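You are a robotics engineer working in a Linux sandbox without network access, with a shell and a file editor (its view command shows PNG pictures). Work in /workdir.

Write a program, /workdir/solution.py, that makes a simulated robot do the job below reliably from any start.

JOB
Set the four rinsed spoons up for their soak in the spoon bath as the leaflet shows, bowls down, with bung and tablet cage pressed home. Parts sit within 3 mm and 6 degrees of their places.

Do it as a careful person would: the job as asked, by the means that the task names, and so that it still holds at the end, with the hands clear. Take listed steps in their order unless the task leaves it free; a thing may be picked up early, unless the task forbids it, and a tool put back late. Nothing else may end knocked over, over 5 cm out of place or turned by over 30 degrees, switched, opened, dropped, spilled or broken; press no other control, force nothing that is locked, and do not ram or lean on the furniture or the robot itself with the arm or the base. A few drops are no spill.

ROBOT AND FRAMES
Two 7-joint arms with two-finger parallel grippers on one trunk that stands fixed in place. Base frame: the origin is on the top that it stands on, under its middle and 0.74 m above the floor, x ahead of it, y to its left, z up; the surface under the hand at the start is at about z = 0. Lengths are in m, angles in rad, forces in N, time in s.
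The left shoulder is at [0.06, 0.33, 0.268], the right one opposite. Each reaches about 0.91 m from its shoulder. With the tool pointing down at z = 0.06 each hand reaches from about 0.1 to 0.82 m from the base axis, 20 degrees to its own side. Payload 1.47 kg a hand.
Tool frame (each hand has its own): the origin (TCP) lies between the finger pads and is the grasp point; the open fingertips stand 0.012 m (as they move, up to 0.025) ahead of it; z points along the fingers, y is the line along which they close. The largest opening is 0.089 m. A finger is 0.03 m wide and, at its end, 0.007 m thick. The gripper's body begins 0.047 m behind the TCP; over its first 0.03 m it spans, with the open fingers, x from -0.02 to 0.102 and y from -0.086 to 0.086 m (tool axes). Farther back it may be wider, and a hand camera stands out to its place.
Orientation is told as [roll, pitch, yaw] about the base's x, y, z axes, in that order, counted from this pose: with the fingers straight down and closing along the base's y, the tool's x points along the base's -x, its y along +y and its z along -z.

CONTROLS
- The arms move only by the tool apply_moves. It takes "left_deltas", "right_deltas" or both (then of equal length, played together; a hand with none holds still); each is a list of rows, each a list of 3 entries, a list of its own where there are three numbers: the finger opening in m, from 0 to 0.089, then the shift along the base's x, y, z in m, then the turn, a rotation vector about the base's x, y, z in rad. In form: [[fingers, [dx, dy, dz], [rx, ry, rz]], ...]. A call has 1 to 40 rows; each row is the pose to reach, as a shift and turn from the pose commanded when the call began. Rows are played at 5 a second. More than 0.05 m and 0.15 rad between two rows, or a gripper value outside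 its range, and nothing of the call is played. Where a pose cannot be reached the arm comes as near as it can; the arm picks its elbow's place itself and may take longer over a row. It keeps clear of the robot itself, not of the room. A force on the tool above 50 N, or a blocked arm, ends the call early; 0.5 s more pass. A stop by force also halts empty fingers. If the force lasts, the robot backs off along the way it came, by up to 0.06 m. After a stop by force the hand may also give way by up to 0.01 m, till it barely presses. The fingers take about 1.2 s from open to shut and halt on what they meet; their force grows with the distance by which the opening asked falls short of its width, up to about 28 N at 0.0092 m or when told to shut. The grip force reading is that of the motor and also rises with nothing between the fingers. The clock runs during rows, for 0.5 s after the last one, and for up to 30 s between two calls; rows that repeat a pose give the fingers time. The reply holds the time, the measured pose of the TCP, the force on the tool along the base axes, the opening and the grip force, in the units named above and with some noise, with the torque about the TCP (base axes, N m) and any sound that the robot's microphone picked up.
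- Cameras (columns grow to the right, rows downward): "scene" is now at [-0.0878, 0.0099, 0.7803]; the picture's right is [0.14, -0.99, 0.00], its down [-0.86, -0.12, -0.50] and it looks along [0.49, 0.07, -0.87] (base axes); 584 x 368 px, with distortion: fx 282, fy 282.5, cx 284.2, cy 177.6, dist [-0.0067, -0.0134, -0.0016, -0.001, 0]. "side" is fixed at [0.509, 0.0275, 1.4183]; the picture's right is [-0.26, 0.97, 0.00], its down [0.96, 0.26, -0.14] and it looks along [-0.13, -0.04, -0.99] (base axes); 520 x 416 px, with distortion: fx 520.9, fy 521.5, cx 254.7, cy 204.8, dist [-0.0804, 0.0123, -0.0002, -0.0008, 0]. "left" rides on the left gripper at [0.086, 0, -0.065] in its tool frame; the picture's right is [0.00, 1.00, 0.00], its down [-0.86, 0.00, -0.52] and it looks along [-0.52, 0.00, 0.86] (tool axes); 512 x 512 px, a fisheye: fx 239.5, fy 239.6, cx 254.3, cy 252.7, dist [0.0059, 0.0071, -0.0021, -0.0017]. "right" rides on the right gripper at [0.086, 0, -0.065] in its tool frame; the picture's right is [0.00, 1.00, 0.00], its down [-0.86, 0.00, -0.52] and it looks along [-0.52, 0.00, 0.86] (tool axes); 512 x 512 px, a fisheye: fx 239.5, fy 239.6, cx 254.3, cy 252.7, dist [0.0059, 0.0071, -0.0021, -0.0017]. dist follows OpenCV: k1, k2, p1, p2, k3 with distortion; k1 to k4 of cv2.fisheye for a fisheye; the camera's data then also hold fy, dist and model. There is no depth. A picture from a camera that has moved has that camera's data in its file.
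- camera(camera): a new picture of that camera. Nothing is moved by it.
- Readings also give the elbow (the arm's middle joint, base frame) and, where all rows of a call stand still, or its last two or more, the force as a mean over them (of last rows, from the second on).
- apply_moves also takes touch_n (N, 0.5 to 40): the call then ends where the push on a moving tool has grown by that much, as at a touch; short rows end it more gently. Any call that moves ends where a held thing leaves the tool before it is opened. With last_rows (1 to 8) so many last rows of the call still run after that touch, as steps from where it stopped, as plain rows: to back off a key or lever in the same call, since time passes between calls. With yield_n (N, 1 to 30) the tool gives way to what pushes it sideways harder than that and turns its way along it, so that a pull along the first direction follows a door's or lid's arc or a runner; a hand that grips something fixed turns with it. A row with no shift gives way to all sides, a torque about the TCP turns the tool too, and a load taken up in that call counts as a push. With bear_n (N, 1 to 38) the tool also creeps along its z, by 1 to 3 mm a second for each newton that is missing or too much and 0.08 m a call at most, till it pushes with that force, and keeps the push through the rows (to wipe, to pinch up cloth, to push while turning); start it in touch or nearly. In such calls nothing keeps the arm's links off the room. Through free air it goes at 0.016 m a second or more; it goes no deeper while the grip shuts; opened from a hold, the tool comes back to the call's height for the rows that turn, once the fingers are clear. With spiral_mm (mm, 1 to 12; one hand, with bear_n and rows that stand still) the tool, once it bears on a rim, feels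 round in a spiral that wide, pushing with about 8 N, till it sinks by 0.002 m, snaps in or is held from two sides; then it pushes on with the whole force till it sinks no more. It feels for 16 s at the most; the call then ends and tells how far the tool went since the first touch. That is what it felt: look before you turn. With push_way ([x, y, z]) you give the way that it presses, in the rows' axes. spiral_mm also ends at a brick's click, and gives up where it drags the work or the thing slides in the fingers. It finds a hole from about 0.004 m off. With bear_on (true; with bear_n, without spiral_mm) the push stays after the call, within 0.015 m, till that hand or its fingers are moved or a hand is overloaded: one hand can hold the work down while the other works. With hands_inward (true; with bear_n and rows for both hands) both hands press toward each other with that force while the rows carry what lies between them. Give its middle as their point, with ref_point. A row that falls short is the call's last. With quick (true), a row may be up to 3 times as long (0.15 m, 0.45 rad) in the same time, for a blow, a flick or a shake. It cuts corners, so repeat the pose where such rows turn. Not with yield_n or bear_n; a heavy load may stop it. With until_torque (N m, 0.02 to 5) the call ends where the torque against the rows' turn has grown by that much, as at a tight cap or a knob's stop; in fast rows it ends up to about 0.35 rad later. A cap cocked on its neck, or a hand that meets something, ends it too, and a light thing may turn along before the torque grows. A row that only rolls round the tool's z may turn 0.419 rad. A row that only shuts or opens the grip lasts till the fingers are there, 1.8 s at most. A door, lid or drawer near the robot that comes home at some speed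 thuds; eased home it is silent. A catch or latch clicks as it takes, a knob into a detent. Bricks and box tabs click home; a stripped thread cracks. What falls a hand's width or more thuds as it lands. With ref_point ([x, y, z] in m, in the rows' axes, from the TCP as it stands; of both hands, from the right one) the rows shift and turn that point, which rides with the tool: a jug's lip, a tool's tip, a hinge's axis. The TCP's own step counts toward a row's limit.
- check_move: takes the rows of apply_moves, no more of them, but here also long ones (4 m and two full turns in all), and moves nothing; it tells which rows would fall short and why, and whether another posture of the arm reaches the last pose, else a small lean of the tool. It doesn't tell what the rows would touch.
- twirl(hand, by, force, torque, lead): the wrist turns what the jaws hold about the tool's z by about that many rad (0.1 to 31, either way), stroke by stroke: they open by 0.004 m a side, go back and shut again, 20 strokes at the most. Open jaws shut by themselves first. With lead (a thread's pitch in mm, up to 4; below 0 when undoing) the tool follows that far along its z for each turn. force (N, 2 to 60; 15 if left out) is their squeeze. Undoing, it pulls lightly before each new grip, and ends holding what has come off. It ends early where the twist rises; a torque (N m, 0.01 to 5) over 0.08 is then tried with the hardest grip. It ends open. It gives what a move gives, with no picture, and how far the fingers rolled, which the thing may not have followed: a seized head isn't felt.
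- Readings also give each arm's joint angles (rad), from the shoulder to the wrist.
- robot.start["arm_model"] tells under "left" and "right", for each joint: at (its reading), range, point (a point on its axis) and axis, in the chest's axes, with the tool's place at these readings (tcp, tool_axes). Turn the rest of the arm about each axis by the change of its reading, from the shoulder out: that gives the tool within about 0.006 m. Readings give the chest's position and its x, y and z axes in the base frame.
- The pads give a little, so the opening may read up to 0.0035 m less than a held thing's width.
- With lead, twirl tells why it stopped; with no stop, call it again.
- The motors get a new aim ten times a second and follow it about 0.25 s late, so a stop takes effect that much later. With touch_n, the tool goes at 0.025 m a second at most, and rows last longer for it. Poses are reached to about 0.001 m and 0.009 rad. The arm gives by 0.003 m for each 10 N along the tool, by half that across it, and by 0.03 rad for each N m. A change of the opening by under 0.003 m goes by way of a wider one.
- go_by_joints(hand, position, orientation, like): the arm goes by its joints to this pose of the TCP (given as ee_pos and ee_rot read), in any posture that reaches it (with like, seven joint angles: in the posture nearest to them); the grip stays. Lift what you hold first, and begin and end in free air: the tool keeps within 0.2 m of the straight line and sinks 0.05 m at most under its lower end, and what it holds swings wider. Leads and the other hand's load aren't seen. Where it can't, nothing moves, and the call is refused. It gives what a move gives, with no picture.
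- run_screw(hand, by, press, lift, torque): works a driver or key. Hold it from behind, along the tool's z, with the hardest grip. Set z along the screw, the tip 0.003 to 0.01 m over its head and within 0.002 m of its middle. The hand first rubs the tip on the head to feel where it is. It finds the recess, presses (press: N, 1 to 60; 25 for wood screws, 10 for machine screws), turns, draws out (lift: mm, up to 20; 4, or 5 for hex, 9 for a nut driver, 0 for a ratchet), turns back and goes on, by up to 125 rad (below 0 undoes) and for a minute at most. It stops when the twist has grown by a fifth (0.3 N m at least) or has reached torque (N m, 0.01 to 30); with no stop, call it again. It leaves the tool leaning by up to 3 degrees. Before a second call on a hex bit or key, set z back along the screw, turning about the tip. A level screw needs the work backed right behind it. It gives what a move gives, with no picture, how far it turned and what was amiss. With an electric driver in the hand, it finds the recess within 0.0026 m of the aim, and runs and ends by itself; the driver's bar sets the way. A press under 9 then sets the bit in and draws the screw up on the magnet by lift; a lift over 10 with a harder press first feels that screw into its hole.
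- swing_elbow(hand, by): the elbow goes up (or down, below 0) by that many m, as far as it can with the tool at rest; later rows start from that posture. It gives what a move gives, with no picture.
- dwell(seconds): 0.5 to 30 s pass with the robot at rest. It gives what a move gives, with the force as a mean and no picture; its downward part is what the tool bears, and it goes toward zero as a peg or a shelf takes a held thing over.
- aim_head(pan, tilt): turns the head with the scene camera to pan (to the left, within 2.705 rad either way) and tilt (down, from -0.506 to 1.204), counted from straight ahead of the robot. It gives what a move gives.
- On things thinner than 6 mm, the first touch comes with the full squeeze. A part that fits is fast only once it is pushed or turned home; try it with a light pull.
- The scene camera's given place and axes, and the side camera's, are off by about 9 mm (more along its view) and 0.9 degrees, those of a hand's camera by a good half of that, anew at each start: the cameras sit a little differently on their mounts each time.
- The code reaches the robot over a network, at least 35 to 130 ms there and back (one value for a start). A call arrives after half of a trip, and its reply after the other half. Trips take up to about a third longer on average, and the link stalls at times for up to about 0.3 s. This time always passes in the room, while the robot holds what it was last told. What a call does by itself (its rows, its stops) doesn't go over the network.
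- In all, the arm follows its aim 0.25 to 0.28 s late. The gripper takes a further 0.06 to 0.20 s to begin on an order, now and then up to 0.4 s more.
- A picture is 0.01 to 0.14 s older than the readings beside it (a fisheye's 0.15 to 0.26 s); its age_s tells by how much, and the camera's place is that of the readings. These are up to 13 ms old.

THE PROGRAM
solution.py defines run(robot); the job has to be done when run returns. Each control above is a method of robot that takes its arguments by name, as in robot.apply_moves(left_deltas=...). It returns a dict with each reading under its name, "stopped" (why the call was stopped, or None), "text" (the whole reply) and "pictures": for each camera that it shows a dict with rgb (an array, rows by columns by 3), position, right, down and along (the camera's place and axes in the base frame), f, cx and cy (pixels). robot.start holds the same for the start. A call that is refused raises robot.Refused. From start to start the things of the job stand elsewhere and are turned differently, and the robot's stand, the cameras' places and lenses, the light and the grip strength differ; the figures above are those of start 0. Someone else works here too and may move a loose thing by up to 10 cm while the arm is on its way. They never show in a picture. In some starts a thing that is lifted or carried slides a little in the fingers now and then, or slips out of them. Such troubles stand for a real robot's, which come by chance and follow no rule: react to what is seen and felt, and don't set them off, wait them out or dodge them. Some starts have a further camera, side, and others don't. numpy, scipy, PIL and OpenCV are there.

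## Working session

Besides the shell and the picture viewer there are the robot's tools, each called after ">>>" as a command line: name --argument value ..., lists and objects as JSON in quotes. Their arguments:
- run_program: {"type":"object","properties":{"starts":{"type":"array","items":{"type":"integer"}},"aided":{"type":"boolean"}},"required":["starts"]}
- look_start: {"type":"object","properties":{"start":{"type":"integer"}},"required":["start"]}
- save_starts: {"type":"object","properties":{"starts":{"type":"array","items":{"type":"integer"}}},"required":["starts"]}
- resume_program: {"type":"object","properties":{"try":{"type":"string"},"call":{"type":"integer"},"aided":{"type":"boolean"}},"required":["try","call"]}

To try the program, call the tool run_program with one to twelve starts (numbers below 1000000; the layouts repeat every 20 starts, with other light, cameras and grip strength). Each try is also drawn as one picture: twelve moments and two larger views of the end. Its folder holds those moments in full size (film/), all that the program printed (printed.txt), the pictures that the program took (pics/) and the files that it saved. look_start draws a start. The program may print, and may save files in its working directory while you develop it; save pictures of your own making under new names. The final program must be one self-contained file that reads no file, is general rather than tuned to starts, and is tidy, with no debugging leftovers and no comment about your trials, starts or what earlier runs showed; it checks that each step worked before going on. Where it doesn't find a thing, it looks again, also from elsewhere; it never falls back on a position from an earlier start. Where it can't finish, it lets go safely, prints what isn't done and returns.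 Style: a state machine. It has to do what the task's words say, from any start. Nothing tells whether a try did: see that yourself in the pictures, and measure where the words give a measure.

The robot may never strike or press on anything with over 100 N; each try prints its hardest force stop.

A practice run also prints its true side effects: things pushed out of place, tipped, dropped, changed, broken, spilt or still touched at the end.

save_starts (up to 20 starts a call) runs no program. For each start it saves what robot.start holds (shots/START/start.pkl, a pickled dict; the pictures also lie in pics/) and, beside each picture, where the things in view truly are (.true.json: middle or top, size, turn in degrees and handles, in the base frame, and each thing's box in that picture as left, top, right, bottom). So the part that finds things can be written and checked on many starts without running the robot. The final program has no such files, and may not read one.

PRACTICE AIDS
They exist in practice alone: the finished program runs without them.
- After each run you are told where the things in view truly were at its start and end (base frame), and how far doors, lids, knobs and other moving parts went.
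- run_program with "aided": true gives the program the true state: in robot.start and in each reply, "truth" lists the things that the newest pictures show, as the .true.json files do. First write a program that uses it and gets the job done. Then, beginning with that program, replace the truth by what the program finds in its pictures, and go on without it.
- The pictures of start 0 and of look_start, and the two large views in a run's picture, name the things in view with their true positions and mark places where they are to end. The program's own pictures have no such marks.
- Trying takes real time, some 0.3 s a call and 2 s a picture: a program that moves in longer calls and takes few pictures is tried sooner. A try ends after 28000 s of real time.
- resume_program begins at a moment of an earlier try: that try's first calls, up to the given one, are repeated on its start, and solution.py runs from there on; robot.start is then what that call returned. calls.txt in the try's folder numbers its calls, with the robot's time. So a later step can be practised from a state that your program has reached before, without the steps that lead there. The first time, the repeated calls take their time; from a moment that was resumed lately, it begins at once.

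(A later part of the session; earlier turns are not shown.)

>>> run_program --starts '[0]' --aided true

```text
start 0: the program ran to its end; ended at 68 s after 60 calls; force stops 0; side effects: none; picture: runs/019_start0/film.png
truly, at the start (base frame, m): spoon bath middle [0.282, 0.022, 0.026], turned -107.0 degrees; sterilising tablet middle [0.466, -0.031, 0.007], turned -120.0 degrees; blue comb middle [0.334, 0.18, 0.021], turned 0.0 degrees; white comb middle [0.334, 0.225, 0.021], turned 0.0 degrees; steel weight bar middle [0.367, 0.308, 0.019], turned -15.0 degrees; white dosing spoon middle [0.334, -0.207, 0.034], turned 0.0 degrees; brown dosing spoon middle [0.334, -0.317, 0.034], turned 0.0 degrees; brown dosing spoon middle [0.334, -0.152, 0.034], turned 0.0 degrees; red dosing spoon middle [0.334, -0.262, 0.034], turned 0.0 degrees; drain bung middle [0.515, -0.161, 0.008], turned 136.0 degrees; tablet cage middle [0.591, 0.338, 0.009], turned 83.0 degrees; handle board middle [0.449, 0.435, 0.089], turned 0.0 degrees; short divider middle [0.449, 0.475, 0.037], turned 0.0 degrees; short divider middle [0.449, 0.515, 0.037], turned 0.0 degrees; green bottle cap middle [0.286, 0.38, 0.008], turned 90.0 degrees; green bottle cap middle [0.286, 0.45, 0.008], turned 90.0 degrees
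truly, at the end (base frame, m): spoon bath middle [0.282, 0.022, 0.026], turned -107.0 degrees; sterilising tablet middle [0.466, -0.031, 0.007], turned -120.0 degrees; blue comb middle [0.334, 0.18, 0.021], turned 0.0 degrees; white comb middle [0.334, 0.225, 0.021], turned 0.0 degrees; steel weight bar middle [0.367, 0.308, 0.019], turned -15.0 degrees; white dosing spoon middle [0.334, -0.207, 0.034], turned 0.0 degrees; brown dosing spoon middle [0.334, -0.317, 0.034], turned 0.0 degrees; brown dosing spoon middle [0.334, -0.152, 0.034], turned 0.0 degrees; red dosing spoon middle [0.334, -0.262, 0.034], turned 0.0 degrees; drain bung middle [0.515, -0.161, 0.008], turned 136.0 degrees; tablet cage middle [0.591, 0.338, 0.009], turned 83.0 degrees; spoon soak leaflet middle [0.669, 0.04, 0.133], turned -93.0 degrees; red gift box left lid wing middle [0.32, -0.455, 0.002], turned to 0.0 degrees (shut 90.0, open 0.0); red gift box left back ear middle [0.228, -0.444, 0.002], turned to 0.0 degrees (shut 90.0, open 0.0)
truly, parts that move: red gift box left lid wing turns from 90 (shut) to 0 (open) degrees: 0 at the start, 0 to 0 on the way, 0 at the end; red gift box lid turns from 90 (shut) to 0 (open) degrees: -0 at the start, -0 to -0 on the way, -0 at the end; red gift box left back ear turns from 90 (shut) to 0 (open) degrees: 0 at the start, 0 to 0 on the way, 0 at the end; red gift box back wall turns from 90 (shut) to 0 (open) degrees: -0 at the start, -0 to -0 on the way, -0 at the end
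comb -1 -1.7 False True [ 0.9 -0.5  0. ] [ 0.3  0.5 -0.8] {-40: 'ok', -20: 'ok', 0: 'ok', 20: 'ok', 40: 'ok'}
comb 1 -2.2 False True [ 0.9 -0.5  0. ] [ 0.3  0.5 -0.8] {-40: 'ok', -20: 'ok', 0: 'ok', 20: 'ok', 40: 'ok'}
comb2 -1 -2.3 True False [ 0.3 -0.5 -0.8] [0.9 0.5 0. ] {-55: 'ok', -40: 'ok', -20: 'ok', 0: 'ok', 20: 'ok'}
comb2 1 -1.9 True False [ 0.3 -0.5 -0.8] [0.9 0.5 0. ] {-55: 'ok', -40: 'ok', -20: 'ok', 0: 'ok', 20: 'ok'}
spoon -1 1.3 False True [-0.4 -0.8  0.5] [ 0.4  0.8 -0.5] {-35: 'ok', -20: 'ok', 0: 'ok', 12.5: 'ok', 30: 'ok'}
spoon 1 0.7 True False [-0.5 -0.9 -0. ] [0.5 0.9 0. ] {-35: 'ok', -20: 'ok', 0: 'ok', 12.5: 'ok', 30: 'ok'}
spoon2 -1 0.7 True True [ 0.5 -0.9  0. ] [-0.5  0.9 -0. ] {-45: 'ok', -35: 'ok', -20: 'ok', 0: 'ok'}
spoon2 1 0.6 True True [-0.5 -0.9 -0. ] [0.5 0.9 0. ] {-45: 'ok', -35: 'ok', -20: 'ok', 0: 'ok'}
every row is in reach
```

```bash
cd /workdir; ls; wc -l src/*; cat build.sh; cat src/a_geometry.py src/d_arm.py
```

```text
K.py
S.py
T.py
U.py
ba.py
build.sh
cal.pkl
dat.py
data
detail.py
fake.py
fit0.py
geo.py
lib0.py
lv.py
mont.py
pics
q.py
runs
shots
showlog.py
solution.py
src
start0
t_cal.py
t_cal2.py
t_clut.py
t_clut2.py
t_col.py
t_err.py
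t_fit.py
t_hand.py
t_ik.py
t_rack.py
t_rel.py
t_rel2.py
t_search.py
t_shape.py
t_show.py
t_st.py
  165 src/a_geometry.py
  140 src/b_vision.py
  175 src/c_search.py
  163 src/d_arm.py
   64 src/dbg.py
  108 src/e_parts.py
   96 src/f_plan.py
  430 src/g_job.py
  105 src/mech.py
   75 src/motion.py
   15 src/press.py
  101 src/survey.py
   20 src/x1.py
   18 src/x2.py
   24 src/x3.py
   22 src/x4.py
 1721 total
#!/bin/bash
cd /workdir
if [ "$1" = final ]; then cat src/[a-z]_*.py > solution.py; else cat src/[a-z]_*.py src/dbg.py > solution.py; fi
python3 -c "import solution" && wc -l solution.py
"""Sets four spoons up in the spoon bath, with bung, tablet, cage, combs and weight bar."""
import copy
import heapq
import itertools
from dataclasses import dataclass, field, replace

import cv2
import numpy as np
from scipy.optimize import least_squares
from scipy.spatial import cKDTree
from scipy.spatial.transform import Rotation

# ---------------------------------------------------------------- geometry

MM = 0.001
X, Y, Z = np.eye(3)
TOOL_DOWN = np.diag([-1.0, 1.0, -1.0])


def unit(vectors):
    return vectors / (np.linalg.norm(vectors, axis=-1, keepdims=True) + 1e-12)


def wrap(angle):
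    return (angle + np.pi) % (2 * np.pi) - np.pi


def turn(vector):
    return cv2.Rodrigues(np.asarray(vector, float))[0]


def turn_vector(matrix):
    return Rotation.from_matrix(matrix).as_rotvec()


def heading(yaw):
    return np.array([np.cos(yaw), np.sin(yaw), 0.0])


def bearing(vector):
    return np.arctan2(vector[1], vector[0])


class Pose:
    """A rigid placement: pose(points) maps points, a * b chains, ~a inverts."""

    def __init__(self, pos=(0, 0, 0), axes=np.eye(3)):
        self.pos, self.axes = np.array(pos, float), np.array(axes, float)

    def __call__(self, points):
        return np.asarray(points) @ self.axes.T + self.pos

    def __mul__(self, other):
        return Pose(self(other.pos), self.axes @ other.axes)

    def __invert__(self):
        return Pose(-self.pos @ self.axes, self.axes.T)

    def __add__(self, shift):
        return Pose(self.pos + shift, self.axes)

    def nudged(self, step):
        """Shifted by step[:3] and turned by step[3:], both in its own axes."""
        return self * Pose(step[:3], turn(step[3:]))

    def offset(self, other):
        """The step that nudges this pose onto the other."""
        return np.r_[(other.pos - self.pos) @ self.axes, turn_vector(self.axes.T @ other.axes)]


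def tool_axes(yaw, pitch=0.0):
    return turn(yaw * Z) @ turn(pitch * Y) @ TOOL_DOWN


class Shape:
    """A solid made of lofts (stacks of rings, in mm), as triangles and samples of its convex edges."""

    def __init__(self, *lofts, spacing=2.5 * MM):
        triangles, edges = [], []
        for rings in lofts:
            caps = rings[[0, -1]].mean(1, keepdims=True) + 0 * rings[:1]
            rings = np.concatenate([caps[:1], rings, caps[1:]]) * MM
            a, d = rings[:-1], rings[1:]
            b, c = np.roll(a, -1, 1), np.roll(d, -1, 1)
            normals = unit(np.cross(c - a, d - b))
            triangles += [np.stack(t, 2).reshape(-1, 3, 3) for t in ((a[1:], b[1:], c[1:]), (a[:-1], c[:-1], d[:-1]))]
            edges.append(np.stack([a[1:], b[1:], normals[1:], normals[:-1]], 2).reshape(-1, 4, 3))
            edges.append(np.stack([a, d, np.roll(normals, 1, 1), normals], 2).reshape(-1, 4, 3))
        self.triangles = np.concatenate(triangles)
        start, end, left, right = np.concatenate(edges).transpose(1, 0, 2)
        convex = np.sum(np.cross(left, right) * unit(end - start), 1) > 0.02
        counts = np.ceil(np.linalg.norm(end - start, axis=1) / spacing - 0.3).astype(int) * convex
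        index = np.repeat(np.arange(len(counts)), counts)
        along = np.concatenate([(np.arange(n) + 0.5) / n for n in counts if n])[:, None]
        self.points = start[index] + along * (end - start)[index]
        self.tangents = unit(end - start)[index]
        self.faces = np.stack([left[index], right[index]])
        self.sharp = np.sum(left * right, 1)[index] < 0.8
        random = np.random.default_rng(0)
        area = np.linalg.norm(np.cross(*(self.triangles[:, 1:] - self.triangles[:, :1]).transpose(1, 0, 2)), axis=1)
        chosen = self.triangles[random.choice(len(area), 400, p=area / area.sum())]
        self.skin = np.einsum("nk,nkd->nd", random.dirichlet([2, 2, 2], 400), chosen)

    def across(self, direction):
        """The same solid with only those edges that run roughly in this direction."""
        shape, keep = copy.copy(self), np.abs(self.tangents @ direction) > 0.8
        shape.points, shape.tangents, shape.faces, shape.sharp = self.points[keep], self.tangents[keep], self.faces[:, keep], self.sharp[keep]
        return shape

    def hides(self, eye, points):
        """Which points lie behind the solid as seen from the eye, all in its own frame."""
        corners = self.triangles - eye
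        normal = np.cross(corners[:, 1] - corners[:, 0], corners[:, 2] - corners[:, 0])
        depth = np.sum(normal * corners[:, 0], 1)
        corners, normal, depth = corners[depth < 0], normal[depth < 0], depth[depth < 0]
        rays = points - eye - 1.5 * MM * unit(points - eye)
        hit = rays @ normal.T < depth
        for i in range(3):
            hit &= rays @ np.cross(corners[:, i - 1], corners[:, i]).T < 0
        return hit.any(1)

    def outline(self, eye):
        """Indices of the edge samples that show from the eye."""
        facing = np.sum(self.faces * (eye - self.points), 2) > 0
        index = np.flatnonzero((facing[0] != facing[1]) | (facing[0] & self.sharp))
        return index[~self.hides(eye, self.points[index])]


def lathe(profile, centre=(0, 0), sides=28):
    """Loft round an upright axis from (radius, height) pairs."""
    circle = [heading(a) for a in np.arange(sides) * 2 * np.pi / sides]
    return np.array([[r * c + [*centre, z] for c in circle] for r, z in profile])


def beam(sections):
    """Loft along x from (x, width, bottom, top) sections."""
    return np.array([[[x, -w / 2, low], [x, w / 2, low], [x, w / 2, high], [x, -w / 2, high]]
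                     for x, w, low, high in sections], float)


def tray(profile, half, corner):
    """Loft round a rounded rectangle from (outset, height) pairs."""
    angles = np.radians([q + a for q in (0, 90, 180, 270) for a in (0, 30, 60, 90)])
    centres = np.repeat([[1, 1, 0], [-1, 1, 0], [-1, -1, 0], [1, -1, 0]], 4, 0) * [half[0] - corner, half[1] - corner, 0]
    return np.array([[c + (corner + out) * heading(a) + z * Z for c, a in zip(centres, angles)] for out, z in profile])


def comb(gap):
    flank = [(-gap / 2 - 4.8, 34), (-gap / 2, 25), (-gap / 2 + 0.01, 20)]
    notch = flank + [(-x, z) for x, z in flank[::-1]]
    top = [(-101, 34)] + [(middle + x, z) for middle in (-70.5, -23.5, 23.5, 70.5) for x, z in notch] + [(101, 34)]
    return Shape(beam([(x, 4.8, 0, z) for x, z in top]))


BUNG = Shape(lathe([(10.5, 0), (10.5, 4.5), (13.6, 4.51), (13.6, 6), (7.6, 6.01), (7.6, 16.7)]))
TABLET = Shape(lathe([(11.0, 0.2), (11.0, 12.6)]))
CAGE = Shape(lathe([(16, 15), (16, 0.3), (18.3, 0.3), (18.3, 17)], sides=36))
BAR = Shape(beam([(x, 7.3, 0, z) for x, z in ((-101, 9.3), (-19.4, 9.3), (-19.39, 37.7), (19.39, 37.7), (19.4, 9.3), (101, 9.3))]))
SPOON = Shape(beam([(x, w, 1.7, 3.8) for x, w in ((-94.7, 20.8), (-50, 18.4), (-43, 9.7), (44, 8.9), (58, 22.6))]),
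              lathe([(20.2, 1)] + [(20.2 * np.cos(a), 2.8 + 20 * np.sin(a)) for a in np.arange(0, 1.5, 0.28)], (74.9, 0)))
DRAIN, RING = (50.4, 9.05), (-48.1, -16.05)
MARKS = lathe([(10.85, 10.6), (10.85, 10.7)], DRAIN), lathe([(14.8, 6.1), (14.8, 6.2)], RING)
WALLS = tray([(2.5, 0), (2.5, 49), (7.2, 49.01), (7.2, 52), (0, 52), (0, 6)], (102.5, 104.5), 3)
FLOOR_MARKS, BATH, MARKED_BATH = Shape(*MARKS), Shape(WALLS, spacing=5 * MM), Shape(WALLS, *MARKS, spacing=3.5 * MM)
GUIDES = np.array([[x, y + side, 45] for x in (-98, -94, 94, 98) for y in (33, -17, -67) for side in (-6, 0, 6)]) * MM


# ---------------------------------------------------------------- the arms

WIDE, HIGH = 0.089, 0.28


def tool_yaw(axes):
    return np.arctan2(-axes[0, 1], axes[1, 1])


def backed(tool, height):
    """The tool drawn back along its fingers, or nearly, until it is that high."""
    way = -tool.axes[:, 2] * [1, 1, 0] / max(-tool.axes[2, 2], 0.8) + Z
    rise = max(height - tool.pos[2], 0)
    return tool + (way * min(rise, 0.12) + Z * max(rise - 0.12, 0))


class Arm:
    """One arm: its readings, its kinematics and its ways to move."""

    def __init__(self, robot, side):
        self.robot, self.side = robot, side
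        self.model = {key: np.array(value) for key, value in robot.start["arm_model"][side].items()}
        self.chest = Pose(robot.start["chest position"], np.transpose(robot.start["chest axes"]))
        self.shoulder = self.chest(self.model["point"][0])
        self.outward = np.sign(self.shoulder[1])
        self.mount, self.bias = np.zeros(6), np.zeros(3)
        self.grip = WIDE
        self.take(robot.start)

    def take(self, reply, aim=None):
        """Notes the readings, and the commanded pose, round which the tool wanders by a millimetre."""
        self.reply = reply
        angles = Rotation.from_euler("xyz", reply[self.side + "_ee_rot"])
        self.tool = Pose(reply[self.side + "_ee_pos"] - self.bias, angles.as_matrix() @ TOOL_DOWN)
        self.aim = aim or self.tool
        self.width = reply[self.side + "_grip_width"]
        self.joints = np.array(reply[self.side + "_joint angles"])
        self.force = np.array(reply.get(self.side + "_mean force", reply[self.side + "_ft_force"]))
        return reply

    def forward(self, joints):
        """The tool's pose at these joint angles, and its Jacobian."""
        link, points, axes = self.chest, [], []
        for point, axis, angle in zip(self.model["point"], self.model["axis"], joints - self.model["at"]):
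            points.append(link(point))
            axes.append(link.axes @ axis)
            step = turn(axis * angle)
            link = link * Pose(point - step @ point, step)
        tool = link * Pose(self.model["tcp"], self.model["tool_axes"].T)
        return tool, np.vstack([np.cross(axes, tool.pos - points).T, np.transpose(axes)])

    def facing(self, pos):
        """The tool's yaw at which the camera points away from the shoulder."""
        return bearing(pos - self.shoulder) + np.pi

    def twist(self, tool):
        return wrap(tool_yaw(tool.axes) - self.facing(tool.pos))

    def posture(self, goal):
        """How strained the arm is at the goal (infinite if out of reach), and its joint angles there."""
        mirror = -self.model["axis"][0][2]
        low, high = self.model["range"].T + np.array([[0.1], [-0.1]])
        best = (np.inf, None)
        for swivel in (0.0, -0.7, 0.7):
            q = np.array([-mirror * bearing(goal.pos - self.shoulder) - swivel, -0.3, swivel, 2.2, swivel / 2, 1.2, mirror * self.twist(goal)])
            for _ in range(30):
                tool, jacobian = self.forward(q)
                error = np.r_[goal.pos - tool.pos, cv2.Rodrigues(goal.axes @ tool.axes.T)[0].ravel()]
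                weight = np.array([0, 0, 1, 0, 1, 0, 0]) + 400.0 * ((q < low) | (q > high))
                wish = np.where(weight > 1, np.clip(q, low, high), 0) - q
                step = np.linalg.solve(1e6 * jacobian.T @ jacobian + np.diag(weight + 2), 1e6 * jacobian.T @ error + weight * wish)
                q = q + step * min(1.0, 0.4 / np.abs(step).max())
                if np.abs(step).max() < 0.004:
                    break
            if np.linalg.norm(error) < 0.002 and np.maximum(low - q, q - high).max() < 0.06:
                strain = q[2] ** 2 + q[4] ** 2 + 4 * max(0, abs(q[6]) - 2.5) + 4 * max(0, 0.9 - q[3]) + 2 * max(0, q[3] - 2.8)
                best = min(best, (strain, q), key=lambda option: option[0])
                if strain < 0.3:
                    break
        return best

    def path(self, start, goal, step):
        """Poses on a straight line, turning the way round that the wrist can go."""
        spin = self.twist(goal) - self.twist(start) + wrap(self.facing(goal.pos) - self.facing(start.pos))
        direct = wrap(spin)
        spin = direct if abs(direct) < 0.4 else spin
        lean = turn_vector(turn(-spin * Z) @ goal.axes @ start.axes.T)
        count = int(max(np.linalg.norm(goal.pos - start.pos) / step, (abs(spin) + np.linalg.norm(lean)) / 0.12)) + 1
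        return [Pose(start.pos + k * (goal.pos - start.pos), turn(k * spin * Z) @ turn(k * lean) @ start.axes)
                for k in np.arange(1, count + 1) / count]

    def rows(self, poses):
        return {self.side + "_deltas": [[float(self.grip), (pose.pos - self.aim.pos).tolist(),
                                         turn_vector(pose.axes @ self.aim.axes.T).tolist()] for pose in poses]}

    def play(self, poses, **options):
        start, goal = self.aim, poses[-1]
        reply = self.take(self.robot.apply_moves(**self.rows(poses), **options))
        way = goal.pos - start.pos
        if "row's line" in str(reply["stopped"]):
            goal = Pose(start.pos + unit(way) * (unit(way) @ (self.tool.pos - start.pos)), self.tool.axes)
        elif reply["stopped"] or not self.at(goal, 4 * MM):
            return reply
        self.aim = goal.nudged(0.2 * (np.linalg.norm(way) > 5 * MM) * goal.offset(self.tool))
        return reply

    def can_reach(self, goal):
        """Whether the robot itself leaves room for the tool at the goal."""
        text = self.robot.check_move(**self.rows([goal]))["text"]
        return "fall short" not in text or "another posture" in text

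    def at(self, goal, shift=3 * MM, angle=0.03):
        offset = self.tool.offset(goal)
        return np.linalg.norm(offset[:3]) < shift and np.linalg.norm(offset[3:]) < angle

    def move(self, goal, step=0.03, rest=0, **options):
        """Goes straight to the goal; returns whether it got there unstopped."""
        while True:
            poses = self.path(self.aim, goal, step) + [goal] * rest
            if self.play(poses[:24], **options)["stopped"]:
                return False
            if len(poses) <= 24:
                return self.at(goal, 8 * MM, 0.06)
            if not self.at(poses[23], 8 * MM, 0.06):
                return False

    def fingers(self, opening):
        self.grip = opening
        self.play([self.aim])

    def swing(self, goal):
        """Goes by the joints through free air; returns whether it got there."""
        _, joints = self.posture(goal)
        if joints is None:
            return False
        try:
            self.take(self.robot.go_by_joints(hand=self.side, position=(goal.pos + self.bias).tolist(), like=joints.tolist(),
                                              orientation=Rotation.from_matrix(goal.axes @ TOOL_DOWN).as_euler("xyz").tolist()))
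        except self.robot.Refused:
            return False
        return self.at(goal, 8 * MM, 0.06)

    def rise(self):
        """Draws back to above everything on the table."""
        if self.tool.pos[2] < HIGH - 0.03:
            self.move(backed(self.aim, HIGH))

    def park(self):
        rest = Pose([0.30, 0.50 * self.outward, 0.36], tool_axes(1.9 * self.outward))
        if not self.at(rest, 0.02, 0.2):
            self.rise()
            self.swing(rest)

    def look(self):
        self.take(self.robot.dwell(seconds=0.5), self.aim)
        picture = self.robot.camera(camera=self.side)["pictures"][self.side]
        return View(picture, self.tool + self.bias, self.width, self.mount).mapped(Pose(-self.bias))

    def viewpoint(self, eye, twist, pitch):
        axes = tool_axes(self.facing(eye) + twist * self.outward, pitch)
        return Pose(eye - axes @ CAMERA_PLACE, axes)
```

```bash
cd /workdir; cat src/e_parts.py src/f_plan.py
```

```text
# ---------------------------------------------------------------- the parts

WHITE, BLACK = [(0.1, -0.04, -0.08), (1, 0.04, 0.08)], [(-3, -0.05, -0.05), (-0.7, 0.05, 0.06)]
GREEN, BLUE = [(-0.8, -0.8, -0.2), (0.1, -0.4, 0.05)], [(-1.5, -0.1, 0.2), (-0.2, 0.05, 0.9)]
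BROWN, RED = [(-3, 0, -0.1), (-0.7, 0.15, 0.03)], [(-1, 0.6, -0.7), (0, 1.3, -0.3)]
STEEL = [(-0.6, -0.04, -0.05), (1, 0.04, 0.06)]


@dataclass(eq=False)
class Part:
    """One thing to set into the bath. Sizes are in mm, in its own frame: x along it, z up from its foot."""
    name: str
    shape: Shape
    colour: list
    seat: tuple  # x, y, z and yaw in the bath's frame
    rests: tuple  # heights at which it stands at first
    holds: list  # x, fingertip height and width of each place to grip it
    typical: float  # what a good sighting scores
    snaps: bool = False
    pose: Pose = None
    seated: bool = False
    tries: int = 0
    misses: int = 0
    failed: list = field(default_factory=list)

    @property
    def round(self):
        return self.shape in (BUNG, TABLET, CAGE)

    @property
    def hover(self):
        """A height of its foot at which it is still clear of its seat."""
        return 0.03 if self.round else 0.058

    @property
    def yaws(self):
        return [0.0] if self.round else np.radians(np.arange(0, 360, 3) if self.shape is SPOON else np.arange(0, 180, 2))

    def seats(self, bath):
        """All its poses in the bath that look like the leaflet."""
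        count = 1 if self.shape is SPOON else 16 if self.shape in (BUNG, TABLET) else 2
        return [bath * Pose(np.array(self.seat[:3]) * MM, turn((self.seat[3] + n * 2 * np.pi / count) * Z)) for n in range(count)]

    def misplacement(self, pose, bath):
        """Distance and angle between the pose and its seat."""
        offset = min((seat.offset(pose) for seat in self.seats(bath)), key=lambda step: np.linalg.norm(step[3:]))
        return np.linalg.norm(offset[:3]), np.linalg.norm(offset[3:5 if self.round else 6])


def list_parts():
    """The parts in the leaflet's order."""
    comb_holds = [(x, 12, 4.7) for x in (0, -20, 20, -40, 40, -55, 55)]
    spoons = [("white spoon", WHITE, -70.5), ("first brown spoon", BROWN, -23.5), ("second brown spoon", BROWN, 23.5), ("red spoon", RED, 70.5)]
    return [Part("bung", BUNG, BLACK, (*DRAIN, 7, 0), (0,), [(0, 8, 15.7)], 0.28, snaps=True),
            Part("tablet", TABLET, WHITE, (*RING, 6, 0), (0,), [(0, 5, 22.6)], 0.38),
            Part("tablet cage", CAGE, GREEN, (*RING, 6, 0), (0,), [(0, 4, 36.5)], 0.5, snaps=True),
            Part("blue comb", comb(12.4), BLUE, (0, 33, 6, 0), (0, 4), comb_holds, 0.15),
            Part("white comb", comb(22.7), WHITE, (0, -67, 6, 0), (0, 4), comb_holds, 0.13),
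            *(Part(name, SPOON, colour, (x, -1.4, 25, np.pi / 2), (23, 0), [(12.5, -0.4, 9.1)], 0.26) for name, colour, x in spoons),
            Part("weight bar", BAR, STEEL, (0, -17, 31, 0), (0, 4), [(0, 14, 8.1), (-47, 2, 8.1), (47, 2, 8.1)], 0.17)]


def turned_to_slots(pose, views):
    """The cage's pose turned to match its slots, and how clearly they show."""
    grid = np.array([[[x, y, 17] for x in np.arange(-3, 4) * 3.25] for y in range(-6, 7, 3)]) * MM
    poses = [pose.nudged([0, 0, 0, 0, 0, yaw]) for yaw in np.radians(np.arange(0, 180, 1.5))]
    points = np.array([p(grid) for p in poses]).reshape(-1, 7, 3)
    stripes = np.array([1, -2, 2, -2, 2, -2, 1]) / 6
    contrasts = [(tone(view.colours(view.pixels(points)))[..., 0] @ stripes).reshape(len(poses), -1).mean(1)
                 for view in views if view.shows(pose(grid[2])).all()] or [np.zeros(len(poses))]
    best = np.argmax(np.sum(contrasts, 0))
    return poses[best], np.max(contrasts, 0)[best]


def refine(part, pose, views, spread, screens=(), reaches=(4, 3, 2, 1.5)):
    """Fits the part to the nearest views; returns its pose and a score that also counts the cage's slots."""
    views = sorted(views, key=lambda view: np.linalg.norm(view.camera.pos - pose.pos))[:5]
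    pose, score = fit(part.shape, pose, views, spread, reaches, screens)
    if part.shape is CAGE:
        pose, clarity = turned_to_slots(pose, views)
        score *= np.clip(clarity / 0.06, 0.2, 1)
    return pose, score


def sightings(part, chart, views, attitudes, spread, free):
    """Poses at which the part may lie, with a quality near 1 for a true one, the best first."""
    found = []
    places = [place for place in chart.search(part.shape, part.colour, attitudes, part.yaws, 40) if free(place[0])]
    for pose, agreement in places[:6]:
        pose, score = refine(part, pose, views, spread)
        found.append((score * agreement / part.typical, pose))
    return sorted(found, key=lambda sighting: -sighting[0])


def held_pose(part, held, views):
    """Where the part sits in the tool's frame, now that it may have slid in the fingers."""
    views, ends = [view.mapped(~view.tool) for view in views], part.shape.across(held.axes[1])
    guesses = [(0, 0, 1.0)] + [(x, 0, 0.8) for x in range(-14, 15, 2) if x] + [(0, z, 0.8) for z in range(2, 11, 2)]
    if not part.round:
        guesses += [(x, z, 0.65) for x in range(-10, 11, 2) for z in (4, 7) if x]
    found = []
    for x, z, chance in guesses:
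        pose, score = fit(ends, held + [x * MM, 0, z * MM], views, [7e-4, 7e-4 if part.round else 2e-4, 4e-4, 1e-3, 7e-3, 1e-3], (3, 2, 2))
        found.append((score * chance, pose))
    _, pose = max(found, key=lambda guess: guess[0])
    return pose if part.round else fit(part.shape, pose, views, [1e-5, 7e-4, 1e-5, 1e-3, 1e-4, 5e-3], (3, 2))[0]


# ---------------------------------------------------------------- planning

MEETING = np.array([0.42, 0.0, 0.32])


def posts(points):
    """The highest point over each small patch of the table, with a post of points under it."""
    points = points[np.argsort(-points[:, 2])]
    tops = points[np.unique((points[:, :2] / (4 * MM)).round(), axis=0, return_index=True)[1]]
    return np.concatenate([tops[tops[:, 2] > drop] - drop * Z for drop in np.arange(0, 0.5, 0.02)])


def robot_posts(arms):
    """Points on the head's mast and on the columns that carry the arms."""
    circle = np.array([heading(angle) for angle in np.arange(0, 2 * np.pi, 0.15)])
    rings = [0.058 * circle + 0.45 * Z, 0.035 * circle + [0.043, 0, 0.45]]
    rings += [radius * circle + [*arm.shoulder[:2], top] for arm in arms for radius, top in ((0.062, 0.33), (0.071, 0.015))]
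    return posts(np.concatenate(rings))


def gripper_prisms(opening):
    """The gripper and the way it came: (x from, x to, half width, front, margin) in the tool's frame."""
    fingers = [(-0.015, 0.015, opening / 2 + out * MM, tip_reach(opening) - up * MM, 0)
               for up, out in ((0, 8), (15, 11), (35, 17), (45, 33))]
    return np.array(fingers + [(-0.02, 0.102, 0.086, -0.047, 4 * MM), (-0.048, 0.048, 0.048, -0.077, 6 * MM)], np.float32)


def clearance(tool, opening, obstacles):
    """The gap between the gripper and the nearest obstacle point, below 0 where they overlap."""
    x, y, z = (~tool)(obstacles).astype(np.float32).T
    near = (np.abs(x - 0.03) < 0.12) & (np.abs(y) < 0.125) & (z < 0.065)
    x, y, z = x[near], np.abs(y[near]), z[near]
    return min(np.max([low - x, x - high, y - half, z - front], 0).min(initial=0.04) - margin
               for low, high, half, front, margin in gripper_prisms(opening))


def lowest(tool, opening):
    """The height of the gripper's lowest corner."""
    return min(tool([x, side * half, front])[2] - margin for low, high, half, front, margin in gripper_prisms(opening)
               for x in (low, high) for side in (1, -1))


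def crowding(gap):
    """What it costs to work with so small a gap."""
    return 3 * max(0, 1 - gap / (7 * MM)) ** 2 + max(0, 1 - gap / (20 * MM))


def cheapest(options, count, limit=np.inf):
    """That many of the (cost, ...) tuples that cost less than the limit, the cheapest first."""
    return heapq.nsmallest(count, (option for option in options if option[0] < limit), key=lambda option: option[0])


def around(points, centre, radius=0.28):
    return points[np.linalg.norm(points[:, :2] - centre[:2], axis=1) < radius]


@dataclass(eq=False)
class Grasp:
    hold: Pose  # the tool in the part's frame
    width: float
    opening: float
    cost: float
    arm: Arm = None
    seats: list = None


def upright_grasps(part, arms):
    """The grasps from above in which the part can go into the bath."""
    yaws = [0, np.pi]
    if part.round:
        column = min(arms, key=lambda arm: np.linalg.norm(arm.shoulder - part.pose.pos)).shoulder
        yaws = bearing((~part.pose)(column * [1, 1, 0])) + np.arange(24) * np.pi / 12
    for (x, tips, width), yaw, pitch, gap in itertools.product(part.holds, yaws, (0, 0.2, -0.2, 0.4, -0.38, -0.55, 0.6, 0.9), (9, 5)):
        axes = tool_axes(yaw, pitch)
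        raised = 0 if part.shape is SPOON else max(0, 15 * abs(np.sin(pitch)) + 1.5 - tips)
        hold = Pose(np.array([x, 0, tips + raised]) * MM - tip_reach(width * MM) * axes[:, 2], axes)
        cost = (3 if part.round else 5) * abs(pitch) + 0.3 * raised + 0.012 * abs(x - part.holds[0][0]) + 0.1 * (9 - gap) + 2 * (tips < part.holds[0][1])
        yield Grasp(hold, width * MM, (width + 2 * gap) * MM, cost)


def resting_pitch(part, held):
    """The tool's pitch, within what the table allows, at which the held part is most nearly upright or level."""
    axis = held.axes[:, 2] if part.round else np.cross(held.axes[:, 0], Y) * np.sign(held.axes[0, 0]) * -1
    return np.clip(wrap(np.arctan2(axis[0], -axis[2]) - 0.3) + 0.3, -0.45, 1.05)


def meetings(giver, giving, taker, taking):
    """Poses of a part in the air at which both arms reach their holds on it, the easiest first."""
    options, pairs = [], ((giver, giving), (taker, taking))
    for yaw, pitch, roll in itertools.product(np.arange(12) * np.pi / 6, (0, 0.6, -0.6, 1.2, -1.2), np.arange(12) * np.pi / 6):
        pose = Pose(axes=turn(yaw * Z) @ turn(pitch * Y) @ turn(roll * X))
        pose += MEETING - pose((giving.pos + taking.pos) / 2)
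        options.append((sum(pose(hold([0, 0, -0.15])) @ [3, -6 * arm.outward, -4] + 0.15 * abs(arm.twist(pose * hold)) for arm, hold in pairs), pose))
    return cheapest([(cost + sum(arm.posture(pose * hold)[0] for arm, hold in pairs), pose) for cost, pose in cheapest(options, 30)], 3)
```

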